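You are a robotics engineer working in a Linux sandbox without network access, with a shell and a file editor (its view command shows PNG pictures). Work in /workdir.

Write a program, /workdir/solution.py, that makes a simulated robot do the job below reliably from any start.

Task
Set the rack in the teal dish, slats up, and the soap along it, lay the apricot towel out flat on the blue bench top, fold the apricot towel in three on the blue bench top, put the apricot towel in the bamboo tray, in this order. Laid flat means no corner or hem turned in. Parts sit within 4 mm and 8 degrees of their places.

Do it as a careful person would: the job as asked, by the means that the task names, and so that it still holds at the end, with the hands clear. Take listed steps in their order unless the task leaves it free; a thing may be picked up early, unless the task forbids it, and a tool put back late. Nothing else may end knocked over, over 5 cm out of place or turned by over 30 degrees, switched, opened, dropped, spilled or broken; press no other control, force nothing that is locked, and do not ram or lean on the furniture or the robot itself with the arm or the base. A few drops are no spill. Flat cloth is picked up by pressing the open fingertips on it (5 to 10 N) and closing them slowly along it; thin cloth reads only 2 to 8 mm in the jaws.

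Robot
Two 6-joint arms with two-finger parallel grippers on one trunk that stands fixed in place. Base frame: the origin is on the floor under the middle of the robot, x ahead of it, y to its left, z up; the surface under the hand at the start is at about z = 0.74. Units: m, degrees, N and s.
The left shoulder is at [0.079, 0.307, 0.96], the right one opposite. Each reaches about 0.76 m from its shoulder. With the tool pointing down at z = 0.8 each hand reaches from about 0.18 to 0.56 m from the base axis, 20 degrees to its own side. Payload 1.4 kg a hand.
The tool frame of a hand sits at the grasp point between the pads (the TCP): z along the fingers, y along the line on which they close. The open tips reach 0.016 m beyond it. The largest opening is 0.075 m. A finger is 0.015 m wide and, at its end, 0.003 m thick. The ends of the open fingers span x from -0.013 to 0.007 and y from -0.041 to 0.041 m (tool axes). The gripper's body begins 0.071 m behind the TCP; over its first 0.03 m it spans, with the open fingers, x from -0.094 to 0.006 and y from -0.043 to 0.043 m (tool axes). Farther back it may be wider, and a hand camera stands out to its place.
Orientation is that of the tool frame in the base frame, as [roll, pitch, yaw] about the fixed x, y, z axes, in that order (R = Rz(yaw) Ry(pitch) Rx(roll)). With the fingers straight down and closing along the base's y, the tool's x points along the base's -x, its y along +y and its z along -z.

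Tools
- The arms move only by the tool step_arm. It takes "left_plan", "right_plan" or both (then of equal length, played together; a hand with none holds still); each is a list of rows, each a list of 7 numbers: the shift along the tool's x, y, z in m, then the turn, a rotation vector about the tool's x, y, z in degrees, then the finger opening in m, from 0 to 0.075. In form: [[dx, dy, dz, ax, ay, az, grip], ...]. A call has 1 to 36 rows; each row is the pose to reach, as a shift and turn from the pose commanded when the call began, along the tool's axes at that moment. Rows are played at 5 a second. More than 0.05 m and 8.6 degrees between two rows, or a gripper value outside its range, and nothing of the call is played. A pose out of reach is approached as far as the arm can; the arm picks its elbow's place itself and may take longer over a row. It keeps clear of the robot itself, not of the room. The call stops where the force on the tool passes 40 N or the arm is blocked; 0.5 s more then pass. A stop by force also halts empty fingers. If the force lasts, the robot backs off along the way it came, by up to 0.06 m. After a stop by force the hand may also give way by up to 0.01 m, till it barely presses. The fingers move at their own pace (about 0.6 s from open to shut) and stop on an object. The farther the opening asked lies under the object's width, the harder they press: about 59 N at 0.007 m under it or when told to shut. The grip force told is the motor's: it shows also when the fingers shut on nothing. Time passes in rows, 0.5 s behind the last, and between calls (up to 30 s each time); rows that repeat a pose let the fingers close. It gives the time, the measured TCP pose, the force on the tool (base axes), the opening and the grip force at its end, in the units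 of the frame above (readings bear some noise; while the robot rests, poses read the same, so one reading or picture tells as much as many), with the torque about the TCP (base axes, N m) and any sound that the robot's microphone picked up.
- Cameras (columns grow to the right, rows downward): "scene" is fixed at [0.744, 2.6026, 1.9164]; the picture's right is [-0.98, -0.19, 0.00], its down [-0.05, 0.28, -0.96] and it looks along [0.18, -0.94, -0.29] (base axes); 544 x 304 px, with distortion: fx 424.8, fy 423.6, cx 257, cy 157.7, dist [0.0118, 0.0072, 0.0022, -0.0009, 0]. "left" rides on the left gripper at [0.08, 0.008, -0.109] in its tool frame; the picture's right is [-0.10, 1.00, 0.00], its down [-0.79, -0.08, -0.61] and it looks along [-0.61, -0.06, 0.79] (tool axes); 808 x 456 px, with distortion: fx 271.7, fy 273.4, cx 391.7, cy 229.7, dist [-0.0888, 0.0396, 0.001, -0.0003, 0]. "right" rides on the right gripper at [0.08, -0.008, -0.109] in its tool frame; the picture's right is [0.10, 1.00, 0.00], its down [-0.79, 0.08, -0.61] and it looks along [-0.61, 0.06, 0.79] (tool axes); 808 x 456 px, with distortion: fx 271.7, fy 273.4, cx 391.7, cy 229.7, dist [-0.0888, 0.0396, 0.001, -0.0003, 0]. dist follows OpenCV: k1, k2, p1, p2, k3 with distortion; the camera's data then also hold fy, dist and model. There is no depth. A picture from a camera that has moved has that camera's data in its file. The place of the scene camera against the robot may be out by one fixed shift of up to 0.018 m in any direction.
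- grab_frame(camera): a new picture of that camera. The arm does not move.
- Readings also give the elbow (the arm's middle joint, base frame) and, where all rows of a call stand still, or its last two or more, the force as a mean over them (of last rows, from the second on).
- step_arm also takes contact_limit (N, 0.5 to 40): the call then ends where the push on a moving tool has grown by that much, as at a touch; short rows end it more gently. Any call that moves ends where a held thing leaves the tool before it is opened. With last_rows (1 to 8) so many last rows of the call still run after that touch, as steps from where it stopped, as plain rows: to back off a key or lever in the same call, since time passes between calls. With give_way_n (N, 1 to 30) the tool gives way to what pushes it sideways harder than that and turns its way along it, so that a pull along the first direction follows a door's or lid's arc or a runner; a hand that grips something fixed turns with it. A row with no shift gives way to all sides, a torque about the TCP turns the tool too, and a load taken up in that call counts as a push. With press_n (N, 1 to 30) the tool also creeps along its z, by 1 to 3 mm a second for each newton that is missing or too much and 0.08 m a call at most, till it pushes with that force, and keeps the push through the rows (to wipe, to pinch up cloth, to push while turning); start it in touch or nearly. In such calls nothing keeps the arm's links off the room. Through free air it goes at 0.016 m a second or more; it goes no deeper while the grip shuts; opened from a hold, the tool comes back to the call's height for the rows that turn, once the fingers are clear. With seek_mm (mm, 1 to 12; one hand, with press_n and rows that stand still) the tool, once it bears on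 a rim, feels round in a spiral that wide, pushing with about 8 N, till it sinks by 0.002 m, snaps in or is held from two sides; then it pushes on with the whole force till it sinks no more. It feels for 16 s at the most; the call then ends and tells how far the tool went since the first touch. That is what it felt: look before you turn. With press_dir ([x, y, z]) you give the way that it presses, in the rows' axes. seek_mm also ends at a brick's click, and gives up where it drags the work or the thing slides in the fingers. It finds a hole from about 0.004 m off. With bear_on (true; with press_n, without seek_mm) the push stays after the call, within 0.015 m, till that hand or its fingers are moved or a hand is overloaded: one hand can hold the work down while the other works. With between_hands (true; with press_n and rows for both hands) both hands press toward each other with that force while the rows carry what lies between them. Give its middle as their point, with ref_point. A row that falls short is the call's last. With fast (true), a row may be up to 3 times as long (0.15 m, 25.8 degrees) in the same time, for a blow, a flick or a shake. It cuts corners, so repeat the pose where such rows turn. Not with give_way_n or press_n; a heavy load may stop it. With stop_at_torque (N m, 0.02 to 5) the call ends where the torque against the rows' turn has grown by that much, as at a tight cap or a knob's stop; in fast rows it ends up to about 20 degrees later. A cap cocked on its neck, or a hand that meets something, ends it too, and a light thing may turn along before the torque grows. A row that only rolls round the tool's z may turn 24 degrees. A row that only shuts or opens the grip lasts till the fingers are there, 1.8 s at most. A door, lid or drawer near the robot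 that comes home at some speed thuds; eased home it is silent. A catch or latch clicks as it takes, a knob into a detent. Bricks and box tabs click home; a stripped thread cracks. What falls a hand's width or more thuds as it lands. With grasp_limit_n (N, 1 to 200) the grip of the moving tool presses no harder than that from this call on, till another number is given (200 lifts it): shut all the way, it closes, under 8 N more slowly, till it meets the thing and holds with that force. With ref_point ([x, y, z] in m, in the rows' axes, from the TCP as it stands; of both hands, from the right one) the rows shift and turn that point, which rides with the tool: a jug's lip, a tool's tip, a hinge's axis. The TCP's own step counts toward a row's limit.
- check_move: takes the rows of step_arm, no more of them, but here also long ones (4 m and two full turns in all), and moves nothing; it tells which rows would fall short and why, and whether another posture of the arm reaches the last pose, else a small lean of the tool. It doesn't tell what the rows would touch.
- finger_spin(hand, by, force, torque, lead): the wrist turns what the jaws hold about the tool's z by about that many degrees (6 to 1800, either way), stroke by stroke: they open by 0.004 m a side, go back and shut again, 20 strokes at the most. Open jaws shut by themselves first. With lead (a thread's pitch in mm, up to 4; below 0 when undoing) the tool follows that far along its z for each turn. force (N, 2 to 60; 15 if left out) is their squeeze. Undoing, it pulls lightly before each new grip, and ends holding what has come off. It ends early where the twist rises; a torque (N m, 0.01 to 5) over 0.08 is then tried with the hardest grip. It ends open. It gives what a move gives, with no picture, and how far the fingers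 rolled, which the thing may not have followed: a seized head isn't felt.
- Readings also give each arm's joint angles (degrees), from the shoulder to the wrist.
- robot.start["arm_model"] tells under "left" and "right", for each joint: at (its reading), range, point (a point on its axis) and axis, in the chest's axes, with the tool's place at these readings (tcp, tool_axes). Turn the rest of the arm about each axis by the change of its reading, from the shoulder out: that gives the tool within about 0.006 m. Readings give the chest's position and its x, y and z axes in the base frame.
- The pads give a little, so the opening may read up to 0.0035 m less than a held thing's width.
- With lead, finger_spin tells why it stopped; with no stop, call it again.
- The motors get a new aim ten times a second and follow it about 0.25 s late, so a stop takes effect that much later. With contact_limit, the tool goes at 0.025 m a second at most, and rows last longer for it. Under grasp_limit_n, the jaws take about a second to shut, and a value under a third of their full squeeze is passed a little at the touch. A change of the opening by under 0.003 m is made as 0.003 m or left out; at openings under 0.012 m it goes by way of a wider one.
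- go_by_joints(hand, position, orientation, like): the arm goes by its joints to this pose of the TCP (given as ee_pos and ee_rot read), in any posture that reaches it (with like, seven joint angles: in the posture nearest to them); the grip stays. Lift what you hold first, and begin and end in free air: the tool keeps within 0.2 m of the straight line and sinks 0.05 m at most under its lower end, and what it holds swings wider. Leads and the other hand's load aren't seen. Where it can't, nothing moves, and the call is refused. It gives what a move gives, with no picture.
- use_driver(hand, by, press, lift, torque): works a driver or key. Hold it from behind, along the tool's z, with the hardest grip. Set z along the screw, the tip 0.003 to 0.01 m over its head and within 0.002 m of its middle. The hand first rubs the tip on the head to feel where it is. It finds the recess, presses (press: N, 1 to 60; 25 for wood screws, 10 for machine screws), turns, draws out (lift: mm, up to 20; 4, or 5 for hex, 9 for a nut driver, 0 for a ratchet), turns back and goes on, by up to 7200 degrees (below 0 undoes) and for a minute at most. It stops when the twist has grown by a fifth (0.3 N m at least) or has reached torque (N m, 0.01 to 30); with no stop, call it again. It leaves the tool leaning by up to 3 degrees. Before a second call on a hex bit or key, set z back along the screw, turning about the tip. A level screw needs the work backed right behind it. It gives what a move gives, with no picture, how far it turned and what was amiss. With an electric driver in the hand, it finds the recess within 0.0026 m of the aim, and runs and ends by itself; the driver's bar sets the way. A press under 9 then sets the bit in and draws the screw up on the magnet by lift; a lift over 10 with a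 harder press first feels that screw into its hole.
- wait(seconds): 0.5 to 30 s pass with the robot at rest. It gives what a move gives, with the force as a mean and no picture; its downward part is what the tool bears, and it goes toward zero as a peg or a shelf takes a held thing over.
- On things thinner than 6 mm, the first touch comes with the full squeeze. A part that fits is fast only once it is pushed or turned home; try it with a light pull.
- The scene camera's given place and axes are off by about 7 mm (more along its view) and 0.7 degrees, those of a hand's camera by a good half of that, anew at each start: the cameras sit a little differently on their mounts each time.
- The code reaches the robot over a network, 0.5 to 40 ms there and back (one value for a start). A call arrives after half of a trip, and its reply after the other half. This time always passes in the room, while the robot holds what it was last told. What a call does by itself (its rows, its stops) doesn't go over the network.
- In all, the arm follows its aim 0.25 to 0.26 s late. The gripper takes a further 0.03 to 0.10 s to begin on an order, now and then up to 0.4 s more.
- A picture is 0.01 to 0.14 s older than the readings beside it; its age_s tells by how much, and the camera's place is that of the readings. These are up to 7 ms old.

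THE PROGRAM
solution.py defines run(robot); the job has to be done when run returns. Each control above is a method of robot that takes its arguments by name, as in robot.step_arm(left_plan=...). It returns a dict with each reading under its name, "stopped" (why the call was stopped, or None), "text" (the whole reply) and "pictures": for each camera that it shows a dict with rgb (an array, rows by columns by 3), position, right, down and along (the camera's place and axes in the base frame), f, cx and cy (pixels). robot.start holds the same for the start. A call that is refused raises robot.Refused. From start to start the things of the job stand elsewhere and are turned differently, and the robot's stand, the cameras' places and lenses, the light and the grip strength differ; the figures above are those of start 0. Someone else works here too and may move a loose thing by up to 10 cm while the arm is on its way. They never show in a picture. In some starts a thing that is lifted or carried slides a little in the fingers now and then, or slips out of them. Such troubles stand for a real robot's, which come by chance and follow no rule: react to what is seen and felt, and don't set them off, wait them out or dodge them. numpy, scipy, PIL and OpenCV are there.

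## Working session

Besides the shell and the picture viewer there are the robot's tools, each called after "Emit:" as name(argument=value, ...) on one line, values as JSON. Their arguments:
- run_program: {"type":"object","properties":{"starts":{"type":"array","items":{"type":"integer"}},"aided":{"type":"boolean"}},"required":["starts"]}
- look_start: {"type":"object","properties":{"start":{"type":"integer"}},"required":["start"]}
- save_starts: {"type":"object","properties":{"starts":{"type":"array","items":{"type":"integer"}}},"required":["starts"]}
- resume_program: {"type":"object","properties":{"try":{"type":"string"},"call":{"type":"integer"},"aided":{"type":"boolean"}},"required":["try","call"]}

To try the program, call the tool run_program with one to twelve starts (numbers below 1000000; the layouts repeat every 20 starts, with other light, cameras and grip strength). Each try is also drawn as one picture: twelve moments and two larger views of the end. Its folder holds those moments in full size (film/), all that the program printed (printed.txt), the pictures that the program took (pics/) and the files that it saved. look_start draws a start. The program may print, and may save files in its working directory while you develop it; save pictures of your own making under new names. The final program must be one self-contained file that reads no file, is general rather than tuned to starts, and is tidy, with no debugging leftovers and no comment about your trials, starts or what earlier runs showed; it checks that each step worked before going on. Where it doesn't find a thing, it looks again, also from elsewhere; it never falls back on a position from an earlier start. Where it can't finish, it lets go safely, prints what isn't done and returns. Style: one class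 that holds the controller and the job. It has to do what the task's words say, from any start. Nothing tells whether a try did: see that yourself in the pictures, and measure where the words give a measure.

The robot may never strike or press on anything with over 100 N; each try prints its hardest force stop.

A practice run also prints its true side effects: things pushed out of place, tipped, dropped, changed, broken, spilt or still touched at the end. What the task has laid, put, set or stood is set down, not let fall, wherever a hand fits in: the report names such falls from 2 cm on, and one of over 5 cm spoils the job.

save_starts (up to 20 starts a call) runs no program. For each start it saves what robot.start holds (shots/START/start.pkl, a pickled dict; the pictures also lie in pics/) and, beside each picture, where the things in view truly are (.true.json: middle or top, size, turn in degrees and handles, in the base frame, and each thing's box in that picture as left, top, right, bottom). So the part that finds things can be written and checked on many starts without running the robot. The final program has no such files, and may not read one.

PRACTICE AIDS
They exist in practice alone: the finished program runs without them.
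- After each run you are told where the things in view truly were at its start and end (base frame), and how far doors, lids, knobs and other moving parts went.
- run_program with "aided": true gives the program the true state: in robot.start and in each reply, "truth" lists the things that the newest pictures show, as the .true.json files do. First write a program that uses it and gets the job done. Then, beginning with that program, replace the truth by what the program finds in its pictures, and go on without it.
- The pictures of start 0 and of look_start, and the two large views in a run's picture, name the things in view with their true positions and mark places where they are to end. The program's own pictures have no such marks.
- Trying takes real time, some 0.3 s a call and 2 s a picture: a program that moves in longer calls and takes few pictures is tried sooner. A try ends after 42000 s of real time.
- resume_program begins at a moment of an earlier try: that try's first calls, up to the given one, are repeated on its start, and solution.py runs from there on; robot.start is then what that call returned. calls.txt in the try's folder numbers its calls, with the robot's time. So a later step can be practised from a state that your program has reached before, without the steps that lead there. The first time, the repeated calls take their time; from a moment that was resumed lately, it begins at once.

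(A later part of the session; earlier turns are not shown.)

```bash
cd /workdir/dev; ls; wc -l part*.py; cat /tmp/m.py; cat g_common.py; cat harness.py; cat build.sh
```

```text
__pycache__
build.sh
common.py
core.py
ed.py
ev.sh
g_common.py
guard.npy
guard.py
harness.py
kin.py
lab.py
last.sh
lg.sh
m.py
m_fric.py
m_g1.py
m_parts.py
old
old21
old_air_cloth.txt
overlay.py
part0_head.py
part1_motion.py
part2_vision.py
part3_parts.py
part4_cloth.py
part5_clothsight.py
part6_spread.py
part7_fold.py
part8_job.py
part9_tail.py
relook.py
replay0.py
replay1.py
sh.py
shapefit.py
sheet.py
study.py
study2.py
study3.py
  145 part0_head.py
  174 part1_motion.py
  376 part2_vision.py
  231 part3_parts.py
  218 part4_cloth.py
  114 part5_clothsight.py
  275 part6_spread.py
  130 part7_fold.py
   18 part8_job.py
    3 part9_tail.py
 1684 total
def run(robot):
    J = begin(robot,('021_start147',160))
    J.SNAP=dict(lifted=['left'],down=['left'],stack=['left'],stroke=['left'])
    Dev.is_folded=lambda s,t:(log('  ## is_folded',BenchJob.is_folded(t)),True)[1]
    try:
        towel=J.take_short_edge() and J.fold()
        print(bool(towel), towel and J.put_in_tray(towel))
    except Exception: print(traceback.format_exc()[-600:])
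    done(J)
def done(J):
    J.robot.save(); t=J.towel_truth(); print(J.robot.n,'w',J.width('left'),J.width('right'),'sim',J.robot.time,'real', round(time.time() - J.robot.t0))
def grab(J,h,pt,along=None,op=0.05,force=7,pile=.008):
    o=J.pinch_pose(h,at(pt,0),along); log('  pinch pose',h,pt,along,o and (round(heading(o[1][:,1])-90),round(np.degrees(np.arccos(-o[1][2,2])))))
    if o is None: raise RuntimeError('no pinch pose')
    p,R=o
    J.rise([h],0.09); J.follow({h:[(p+[0,0,.09],R,op),(p+[0,0,.05],R,op)]},hold=1); J.look(h)
    ok=J.pinch(h,p,R,op,force,pile); J.look(h); J.say('pinched %s %.4f'%(ok,J.width(h))); return ok
def prep(J):
    J.survey(); J.park(['left'])
    if 'basket' not in J.found: J.find('basket','right')
    if 'tray' not in J.found: J.find('tray','left')
def near(J,h):
    K=J.corners(); d=np.linalg.norm(K-J.tip(h),axis=1); return 'ABCD'[d.argmin()]+' %.3f'%d.min()


# ======================= development harness (not part of the final program) =======================
import re, os, sys, pickle, time, traceback
sys.path.insert(0, '/workdir/dev')
import overlay
np.set_printoptions(precision=3, suppress=True, linewidth=200)
START = int(os.getcwd().split('start')[-1]) if 'start' in os.getcwd() else 0
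LOG = open('log.txt', 'w', buffering=1)
def log(*a): print(*a, file=LOG)
class Spy:
    def __init__(s, robot, n=0):
        s.r = robot; s.start = robot.start; s.Refused = robot.Refused; s.n = n; s.job = None; s.truth = {}; s.t0 = time.time(); s.time = 0
        for t in robot.start.get('truth', []): s.truth[t['name']] = t
    def __getattr__(s, name):
        f = getattr(s.r, name)
        def g(**k):
            s.save(); r = f(**k); s.n += 1; s.time = r.get('time_s', s.time)
            for t in r.get('truth', []): s.truth[t['name']] = t
            who = '<'.join(fr.name for fr in traceback.extract_stack()[-2:-7:-1] if fr.name not in ('step', 'follow', 'look', 'run', 'main', '<module>'))
            if name == 'step_arm':
                hs = [h for h in HANDS if h + '_plan' in k]; s.job.reading.update(r)
                log(s.n, '%.1f' % s.time, who, len(k[hs[0] + '_plan']), *[f"{h[0].upper()}{(s.job.tip(h) - [0, 0, TOP]).round(3)} w{r[h + '_gripper_width']:.4f} F{r[h + '_wrist_force']}" for h in hs], (r['stopped'] or '')[:90], *[x[:200] for x in r['text'].splitlines() if re.search('short|reach|clear of|itself', x)][:1])
            return r
        return g
    def save(s):
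        d = {k: v for k, v in s.job.__dict__.items() if k != 'robot'}
        d['reading'] = {k: v for k, v in d['reading'].items() if k not in ('pictures', 'text')}
        os.makedirs('st', exist_ok=True); pickle.dump(d, open(f'st/{s.n}.pkl', 'wb'))
class Dev(BenchJob):
    def look(s, hand):
        before = {k: pickle.loads(pickle.dumps(v)) for k, v in s.__dict__.items() if k not in ('robot', 'reading')}
        before['reading'] = {k: v for k, v in s.reading.items() if k not in ('pictures', 'text')}
        v = super().look(hand); n = s.robot.n
        pickle.dump(dict(pic=v.picture, cam=hand, job=before, truth=dict(s.robot.truth)), open(f'p{n:03d}_{hand}.pkl', 'wb'))
        t = s.towel_truth()
        log(n, 'look', hand, sorted(v.seen - {'bench'}))
        return v
    def report(s, tag, name, pose):
        d = s.thing('dish'); e = pose[0] + pose[1][:, 2] * SIZE[name][2] / 2 - d[0] - [0, 0, .008]
        log('   ', tag, name, 'est', (e * 1e3).round(1), round(wrap(heading(pose[1][:, 0]) - heading(d[1][:, 0]), 180), 1), round(np.degrees(np.arccos(min(1, pose[1][2, 2])))), 'true', s.true_off(name, 'dish'))
    def held_pose(s, v, name, held):
        h = super().held_pose(v, name, held); s.report('held' if h is not held else 'NOT SEEN held', name, (v.tool[0] + v.tool[1] @ h[0], v.tool[1] @ h[1])); return h
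    def part_seen(s, v, name):
        p = super().part_seen(v, name)
        if p is not None and np.linalg.norm(p[0] - s.thing('dish')[0]) < .05: s.report('seen', name, p)
        return p
    def shift(s):
        return np.r_[s.thing('dish')[0][:2] - s.robot.truth['teal soap dish']['centre'][:2], 0]
    def corners(s): return np.array(s.towel_truth()['own_corners']) + s.shift()
    def say(s, tag):
        t = s.towel_truth(); log('  ##', tag, t['own_corners'], t['lies_open'], t['top_z'])
    def note(s, tag, *x):
        K = s.corners() - [0, 0, TOP]; t = s.towel_truth()
        def nm(p): d = np.linalg.norm(K + [0, 0, TOP] - p, axis=1); return 'ABCD'[d.argmin()] + '%d' % (d.min() * 1e3)
        if tag in ('corners', 'again'): log('  ##', tag, [(c[0][:2].round(3).tolist(), round(c[1]), round(float(c[2]), 3), nm(c[0])) for c in x[0]])
        elif tag[:7] == 'inspect':
            w = x[0]; d = lambda a, b: int(np.linalg.norm(K[a] - K[b]) * 1e3)
            log('  ##', tag, s.robot.n, w and 'mid %s yaw %d span %.3f depth %.3f ext %s area %.4f diag %.3f flat %s' % (w.middle[:2].round(3), heading(w.ahead), w.span, w.depth, w.extent.round(3), w.area, w.diagonal, s.lies_flat(w)),
                'TRUE', t['lies_open'], 'top', int((t['top_z'] - TOP) * 1e3), 'diag', d(0, 2), d(1, 3), (K * 1e3).round().astype(int).tolist(), {k: v for k, v in t.items() if k not in ('name', 'centre', 'corners', 'own_corners', 'top_z', 'lies_open', 'box')} or '')
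        elif tag == 'fresh': log('  ##', tag, (x[0] - [0, 0, TOP]).round(3), nm(x[0]), *x[1:])
        else: log('  ##', tag, s.robot.n, *x, *[h[0].upper() + nm(s.tip(h)) for h in HANDS if s.has_cloth(h)], (K * 1e3).round().astype(int).tolist(), *(['box', ((np.array(t['corners']) + s.shift())[:, :2] * 1e3).round().astype(int).tolist(), 'top', int((t['top_z'] - TOP) * 1e3)] if tag in ('stroke', 'down') else []), t['lies_open'])
        if tag == 'round' and s.robot.time > s.LIMIT: raise RuntimeError('time')
        for h in s.SNAP.get(tag, ()):
            pic = s.robot.grab_frame(camera=h)['pictures'][h]; pickle.dump(dict(pic=pic), open(f'p{s.robot.n:03d}_{tag.replace(" ", "")}.pkl', 'wb'))
    LIMIT, SNAP = 1e9, {}
    def towel_truth(s): return s.robot.truth.get('apricot towel')
    def true_off(s, a, b):
        T = s.robot.truth; N = dict(dish='teal soap dish', rack='slatted soap rack', soap='lavender guest soap')
        if N[a] not in T or N[b] not in T: return None
        A, B = T[N[a]], T[N[b]]
        return '%s %d %d' % (((np.array(A['centre']) - B['centre']) * 1e3).round().astype(int), wrap(A['yaw'] - B['yaw'], 180), A['tilt'])
def begin(robot, resume=None):
    """resume=(try, call): take the job's state from that try"""
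    spy = Spy(robot, resume[1] if resume else 0)
    if resume:
        J = Dev.__new__(Dev); J.__dict__.update(pickle.load(open(f'/workdir/runs/{resume[0]}/st/{resume[1]}.pkl', 'rb'))); J.robot = spy
    else:
        J = Dev(spy)
    spy.job = J
    return J
#!/bin/bash
# build.sh [harness main file]  -> ../solution.py ; always writes core.py
cd /workdir/dev
cat part[0-9]*.py > core.py
if [ -n "$1" ]; then cat core.py harness.py $1 > ../solution.py; else cp core.py ../solution.py; fi
python3 -c "import ast;ast.parse(open('/workdir/solution.py').read())"
```

```bash
cd /workdir/dev; cat part0_head.py part1_motion.py
```

```text
"""Soap dish and guest towel job for a robot with two soft arms and hand cameras.

The arms' readings are some degrees and millimetres off, so every picture is also used to
refine a model of each arm and its camera against the bench's edges and the things on it.
All poses in the job are true poses in the base frame; the model turns them into readings.
"""
from types import SimpleNamespace

import cv2
import numpy as np
from scipy.linalg import block_diag
from scipy.spatial.transform import Rotation

HANDS = ("left", "right")
SIDE = {"left": 1, "right": -1}
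OTHER = {"left": "right", "right": "left"}

# The robot (m, degrees).
SHOULDER = {hand: np.array([0.06, 0.3 * SIDE[hand], 0.96]) for hand in HANDS}
UPPER_ARM, FOREARM, WRIST_DROP, SHOULDER_OUT = 0.264, (0.245, 0.06), 0.074, 0.02
WRIST_TO_TCP = np.array([-0.044, 0.0, -0.1663])
JOINT_LOW = np.array([-148.0, -88.0, 2.0, -88.0, 2.0, -118.0])
JOINT_HIGH = np.array([173.0, 118.0, 175.0, 88.0, 178.0, 118.0])
FRICTION = np.array([0.26, 0.72, 0.35, 0.2, 0.42, 0.31])  # how far each joint trails its aim
FULL_STRETCH = 0.512
DOWN = np.diag([-1.0, 1.0, -1.0])
TIP = np.array([-0.002, 0.0, 0.016])  # middle of the fingertips in the tool frame
CAMERA_BODY = np.array([0.087, 0.0, -0.118])
OPEN = 0.075

# The things: length, width, height (m).
TOP = 0.74
SIZE = {"bench": (0.69, 1.186, 0.036), "dish": (0.104, 0.064, 0.016), "rack": (0.09, 0.05, 0.022),
        "soap": (0.07, 0.044, 0.024), "tray": (0.329, 0.209, 0.02), "basket": (0.2, 0.2, 0.035)}
TOWEL = (0.45, 0.26)
CELL = 0.002  # the grain of charts of the bench
STANDING = {"dish": 0.052, "tray": 0.02, "basket": 0.036}  # heights of what the towel has to keep off
HANG = {hand: np.array([0.52, 0.03 * SIDE[hand]]) for hand in HANDS}  # where each hand lets the towel hang
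HANG_HEIGHT = 0.635
SIDEWAYS = {hand: -98.0 * SIDE[hand] for hand in HANDS}  # the roll at which cloth leaves the jaws toward the other hand
GRASP_HEIGHT, CARRY_HEIGHT = 0.0135, 0.042  # fingertips over a part's underside; a carried part over the bench
SEAT = {"rack": 0.004, "soap": 0.026}  # height of each part's underside when it is in its place

# What is estimated: for each arm six joint offsets (degrees), the camera's shift (mm) and turn
# (degrees) on its mount, its lens scale (%) and centre (px); for each thing x, y (mm) and turn.
SLOT = {"left": slice(0, 15), "right": slice(15, 30), "bench": slice(30, 33), "dish": slice(33, 36),
        "tray": slice(36, 39), "rack": slice(39, 42), "soap": slice(42, 45), "basket": slice(45, 48)}
SLOTS = 48
ARM_SPREAD = [0.9, 0.9, 0.9, 2.4, 1.5, 1.3, 2.8, 2.8, 2.8, 0.3, 0.3, 0.3, 1.2, 2.0, 2.0]
EDGE_NOISE = {"bench": 8.0, "tray": 8.0, "basket": 12.0, "dish": 3.5, "rack": 3.5, "soap": 3.5}  # px
JOINT_PLAY = np.array([0.2, 0.2, 0.2, 0.45, 0.5, 0.45])


def rot(axis, degrees):
    """Rotation matrix about the base's x (0), y (1) or z (2)."""
    c, s = np.cos(np.radians(degrees)), np.sin(np.radians(degrees))
    i, j = (axis + 1) % 3, (axis + 2) % 3
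    m = np.eye(3)
    m[i, i], m[i, j], m[j, i], m[j, j] = c, -s, s, c
    return m


def turn(vector):
    """Rotation matrix of a rotation vector in degrees."""
    return cv2.Rodrigues(np.radians(np.asarray(vector, float)))[0]


def turn_of(matrix):
    """Rotation vector in degrees of a rotation matrix."""
    return Rotation.from_matrix(matrix).as_rotvec(degrees=True)


def unit(v):
    return np.asarray(v, float) / (np.linalg.norm(v) + 1e-12)


def heading(v):
    return float(np.degrees(np.arctan2(v[1], v[0])))


def wrap(degrees, period=360.0):
    return (degrees + period / 2) % period - period / 2


def at(point, height):
    """The point's x and y at a height over the bench top."""
    return np.array([point[0], point[1], TOP + height])


def facing(yaw, tilt=0.0, toward=None):
    """Tool orientation: camera looking along yaw, fingers leaning by tilt toward a heading."""
    toward = yaw if toward is None else toward
    return rot(2, toward) @ rot(1, -tilt) @ rot(2, yaw - toward) @ DOWN


def rounded(length, width, radius, z):
    """Points round a rectangle with rounded corners."""
    a = np.radians(np.arange(4)[:, None] * 90 + np.arange(0, 91, 30))
    x = np.array([[1], [-1], [-1], [1]]) * (length / 2 - radius) + radius * np.cos(a)
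    y = np.array([[1], [1], [-1], [-1]]) * (width / 2 - radius) + radius * np.sin(a)
    return np.c_[x.ravel(), y.ravel(), np.full(x.size, z)]


def block(length, width, low, high):
    return np.array([[i * length / 2, j * width / 2, z] for i in (-1, 1) for j in (-1, 1) for z in (low, high)])


# Points that span each thing's outline, from the middle of its underside (the bench: of its top).
SHAPE = {
    "bench": block(*SIZE["bench"][:2], -SIZE["bench"][2], 0.0),
    "dish": np.vstack([rounded(0.1041, 0.0641, 0.01, 0.014), rounded(0.1019, 0.0606, 0.0085, 0.0034)]),
    "rack": np.vstack([block(0.0892, 0.0496, 0.017, 0.022), block(0.077, 0.042, 0.0, 0.017)]),
    "soap": np.vstack([rounded(0.0696 - 2 * k, 0.0438 - 2 * k, 0.0074 - k, z) for k, dz in
                       ((0.0, 0.007), (0.001, 0.0035), (0.0035, 0.001), (0.0065, 0.0)) for z in (dz, 0.024 - dz)]),
    "basket": np.vstack([rounded(0.2, 0.2, 0.016, z) for z in (0.0, 0.035)]),
    "tray": np.vstack([rounded(0.329, 0.209, 0.012, 0.02), rounded(0.321, 0.201, 0.012, 0.0)]),
}


class BenchJob:
    """The controller, the vision and the job."""
    ROUNDS, END, ROLL = 24, (0.012, 9, 0.06, 0.004), (-35, 0, 70)
    FOLD = (((0.0, 0.47),), ((0.0, 0.43), (0.14, 0.3)), ((0.007, 0.16),), ((0.115, 0.05),))

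    def __init__(self, robot):
        self.robot = robot
        self.reading = dict(robot.start)
        self.grip = {hand: OPEN for hand in HANDS}
        self.mount = {}
        for hand in HANDS:
            picture = robot.start["pictures"][hand]
            place, axes = self.read_pose(hand)
            self.mount[hand] = (axes.T @ (picture["position"] - place), axes.T @ self.picture_axes(picture))
        self.state = np.zeros(SLOTS)
        self.covariance = np.diag(np.r_[ARM_SPREAD, ARM_SPREAD, [100.0, 100.0, 0.1], [300.0, 300.0, 90.0] * 5] ** 2)
        self.play = {hand: np.zeros(6) for hand in HANDS}
        self.lead = {hand: np.zeros(6) for hand in HANDS}
        self.bench_colour = {}
        self.found, self.tips_known = set(), set()
        self.on_bench = {"dish", "tray", "basket", "rack", "soap"}
        self.rack_offset = np.zeros(3)
        self.hold = dict.fromkeys(HANDS)  # the towel "anywhere", or a corner that was taken "hanging" or lying "flat"
        self.grip_turn = dict.fromkeys(HANDS, 0.0)
        self.done = []

    # ------------------------------------------------------------------ kinematics

    @staticmethod
    def forward(hand, q):
        """TCP pose at six joint angles."""
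        axes = rot(2, -SIDE[hand] * q[0])
        place = SHOULDER[hand] + axes[:, 0] * SHOULDER_OUT
        for angle, link in ((q[1], (0, 0, UPPER_ARM)), (q[2] - 90, (FOREARM[0], 0, FOREARM[1])),
                            (q[3] - 90, (0, 0, -WRIST_DROP))):
            axes = axes @ rot(1, angle)
            place = place + axes @ link
        axes = axes @ rot(0, SIDE[hand] * (q[4] - 90)) @ rot(2, SIDE[hand] * q[5])
        return place + axes @ WRIST_TO_TCP, axes @ DOWN

    @staticmethod
    def inverse(hand, place, axes):
        """Joint angles for a TCP pose, and how far the arm is stretched for it."""
        wrist = place - axes @ DOWN @ WRIST_TO_TCP - SHOULDER[hand]
        swing = heading(wrist)
        local = rot(2, -swing) @ axes @ DOWN
        pitch = np.arctan2(local[0, 2], local[2, 2])
        out = np.hypot(*wrist[:2]) - SHOULDER_OUT + WRIST_DROP * np.sin(pitch)
        up = wrist[2] + WRIST_DROP * np.cos(pitch)
        stretch, forearm = np.hypot(out, up), np.hypot(*FOREARM)
        bend = np.arccos(np.clip((stretch ** 2 - UPPER_ARM ** 2 - forearm ** 2) / (2 * UPPER_ARM * forearm), -1, 1))
        q2 = np.arctan2(out, up) - np.arctan2(forearm * np.sin(bend), UPPER_ARM + forearm * np.cos(bend))
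        q3 = bend + np.arctan2(FOREARM[1], FOREARM[0])
        q5 = np.pi / 2 - SIDE[hand] * np.arcsin(np.clip(local[1, 2], -1, 1))
        q6 = SIDE[hand] * np.arctan2(local[1, 0], local[1, 1])
        return np.r_[-SIDE[hand] * swing, np.degrees([q2, q3, pitch - q2 - q3 + np.pi, q5, q6])], stretch

    def slack(self, hand, place, axes, joints=6):
        """How much room the arm has left at a pose, in degrees or mm; below 0 it is out of reach."""
        q, stretch = self.inverse(hand, place, axes)
        q = q - self.offsets(hand)
        return min(*np.minimum(q - JOINT_LOW, JOINT_HIGH - q)[:joints], (FULL_STRETCH - stretch) * 1000)

    def offsets(self, hand):
        return self.state[SLOT[hand]][:6] + self.play[hand]

    def read_pose(self, hand):
        axes = Rotation.from_euler("xyz", self.reading[hand + "_ee_rot"], degrees=True).as_matrix()
        return np.array(self.reading[hand + "_ee_pos"], float), axes

    def joints(self, hand):
        return self.inverse(hand, *self.read_pose(hand))[0]

    def pose(self, hand):
        """Where the TCP truly is."""
        return self.forward(hand, self.joints(hand) + self.offsets(hand))

    def tip(self, hand):
        place, axes = self.pose(hand)
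        return place + axes @ TIP

    def width(self, hand):
        return self.reading[hand + "_gripper_width"]

    # ------------------------------------------------------------------ motion

    def step(self, **arguments):
        reply = self.robot.step_arm(**arguments)
        self.reading.update(reply)
        return reply["stopped"]

    def between(self, hand, start, end, count):
        """Poses from start to end: in a straight line where the arm can follow that, else by its joints."""
        parts = np.arange(1, count + 1) / count
        line = [start[0] + (end[0] - start[0]) * t for t in parts]
        change = turn_of(end[1] @ start[1].T)
        q0, q1 = self.inverse(hand, *start)[0], self.inverse(hand, *end)[0]
        by_joints = [self.forward(hand, q0 + (q1 - q0) * t) for t in parts]
        least = min(0.0, self.slack(hand, *start), self.slack(hand, *end)) - 1.0
        for way in ([(p, turn(change * t) @ start[1]) for p, t in zip(line, parts)],
                    [(p, pose[1]) for p, pose in zip(line, by_joints)]):
            if all(self.slack(hand, *pose) >= least for pose in way):
                return way
        return by_joints

    def follow(self, ways, pace=0.04, hold=0, **options):
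        """Move hands together through equally many (place, axes, opening) each; None keeps a value."""
        last = {hand: self.pose(hand) for hand in ways}
        rows = {hand: [] for hand in ways}
        for goals in zip(*ways.values()):
            ends = {hand: (last[hand][0] if g[0] is None else np.asarray(g[0], float),
                           last[hand][1] if g[1] is None else g[1]) for hand, g in zip(ways, goals)}
            count = 1
            while True:
                legs = {hand: [last[hand]] + self.between(hand, last[hand], ends[hand], count) for hand in ways}
                excess = max(self.stride(a, b, pace, 7.5) for leg in legs.values() for a, b in zip(leg, leg[1:]))
                if excess <= 1.0 or count > 100:
                    break
                count = max(count + 1, int(np.ceil(count * excess)))
            for hand, goal in zip(ways, goals):
                opening = self.grip[hand] if goal[2] is None else goal[2]
                rows[hand] += [(*pose, opening) for pose in legs[hand][1:]]
                self.grip[hand] = opening
            last = ends
        return self.play_rows({hand: rows[hand] + rows[hand][-1:] * hold for hand in ways}, **options)

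    @staticmethod
    def stride(a, b, length, angle):
        """The step between two poses, as a share of the greatest one allowed."""
        return max(np.linalg.norm(b[0] - a[0]) / length, np.linalg.norm(turn_of(b[1] @ a[1].T)) / angle)

    def play_rows(self, rows, **options):
        """Send rows of true poses, with each joint's aim ahead of the joint by what its friction holds back."""
        aims, limits = {}, np.array([0.0495, 8.5]) * (3 if options.get("fast") else 1)
        for hand in rows:
            before, lead = self.joints(hand), self.lead[hand]
            aims[hand] = [(before + lead, rows[hand][0][2])]
            for place, axes, opening in rows[hand]:
                q = self.inverse(hand, place, axes)[0] - self.offsets(hand)
                lead = np.clip(lead + 12 * (q - before), -FRICTION, FRICTION)
                aims[hand].append((q + lead, opening))
                before = q
        i = 1
        while i < len(next(iter(aims.values()))):
            if all(self.stride(self.forward(hand, aim[i - 1][0]), self.forward(hand, aim[i][0]), *limits) <= 1
                   for hand, aim in aims.items()):
                i += 1
            else:
                for aim in aims.values():
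                    aim.insert(i, ((aim[i - 1][0] + aim[i][0]) / 2, aim[i][1]))
        for first in range(0, i - 1, 36):
            plans = {}
            for hand, aim in aims.items():
                p0, r0 = self.forward(hand, aim[first][0])
                poses = [(*self.forward(hand, q), opening) for q, opening in aim[first + 1:first + 37]]
                plans[hand + "_plan"] = [[float(v) for v in (*(r0.T @ (p - p0)), *turn_of(r0.T @ r), opening)]
                                         for p, r, opening in poses]
            stopped = self.step(**plans, **options)
            if any(np.linalg.norm(self.forward(hand, aim[:first + 37][-1][0])[0] - self.read_pose(hand)[0]) > 0.04
                   for hand, aim in aims.items()):
                stopped = stopped or "fell short"
            for hand, aim in aims.items():
                lead = aim[:first + 37][-1][0] - self.joints(hand)
                self.lead[hand] = np.zeros(6) if stopped else np.clip(lead, -FRICTION, FRICTION)
            if stopped:
                return stopped
        return None

    def move(self, hand, place=None, axes=None, opening=None, **options):
        return self.follow({hand: [(place, axes, opening)]}, **options)

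    def settle(self, hand, place, axes, within=0.001, tries=4):
        """Work a hand up to a pose against the joints' friction; its height may be off by twice as much."""
        for attempt in range(tries + 1):
            now = self.pose(hand)
            if np.linalg.norm((now[0] - place) * [1, 1, 0.5]) < within and self.stride(now, (now[0], axes), 1, 1.2) < 1:
                return True
            if attempt < tries:
                self.move(hand, place, axes, pace=0.012)
        return False

    def set_grip(self, hands, opening, rows=2, **options):
        for hand in hands:
            self.grip[hand] = opening
        return self.step(**{hand + "_plan": [[0.0] * 6 + [float(opening)]] * rows for hand in hands}, **options)

    def rise(self, hands, height):
        """Lift hands straight up until their tips are at least that high over the bench."""
        ways = {}
        for hand in hands:
            lack = TOP + height - self.tip(hand)[2]
            if lack > 0.005:
                ways[hand] = [(self.pose(hand)[0] + [0, 0, lack], None, None)]
        if ways:
            self.follow(ways)

    @staticmethod
    def rest_pose(hand):
        return np.array([0.27, 0.4 * SIDE[hand], 0.98]), facing(0.0)
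```

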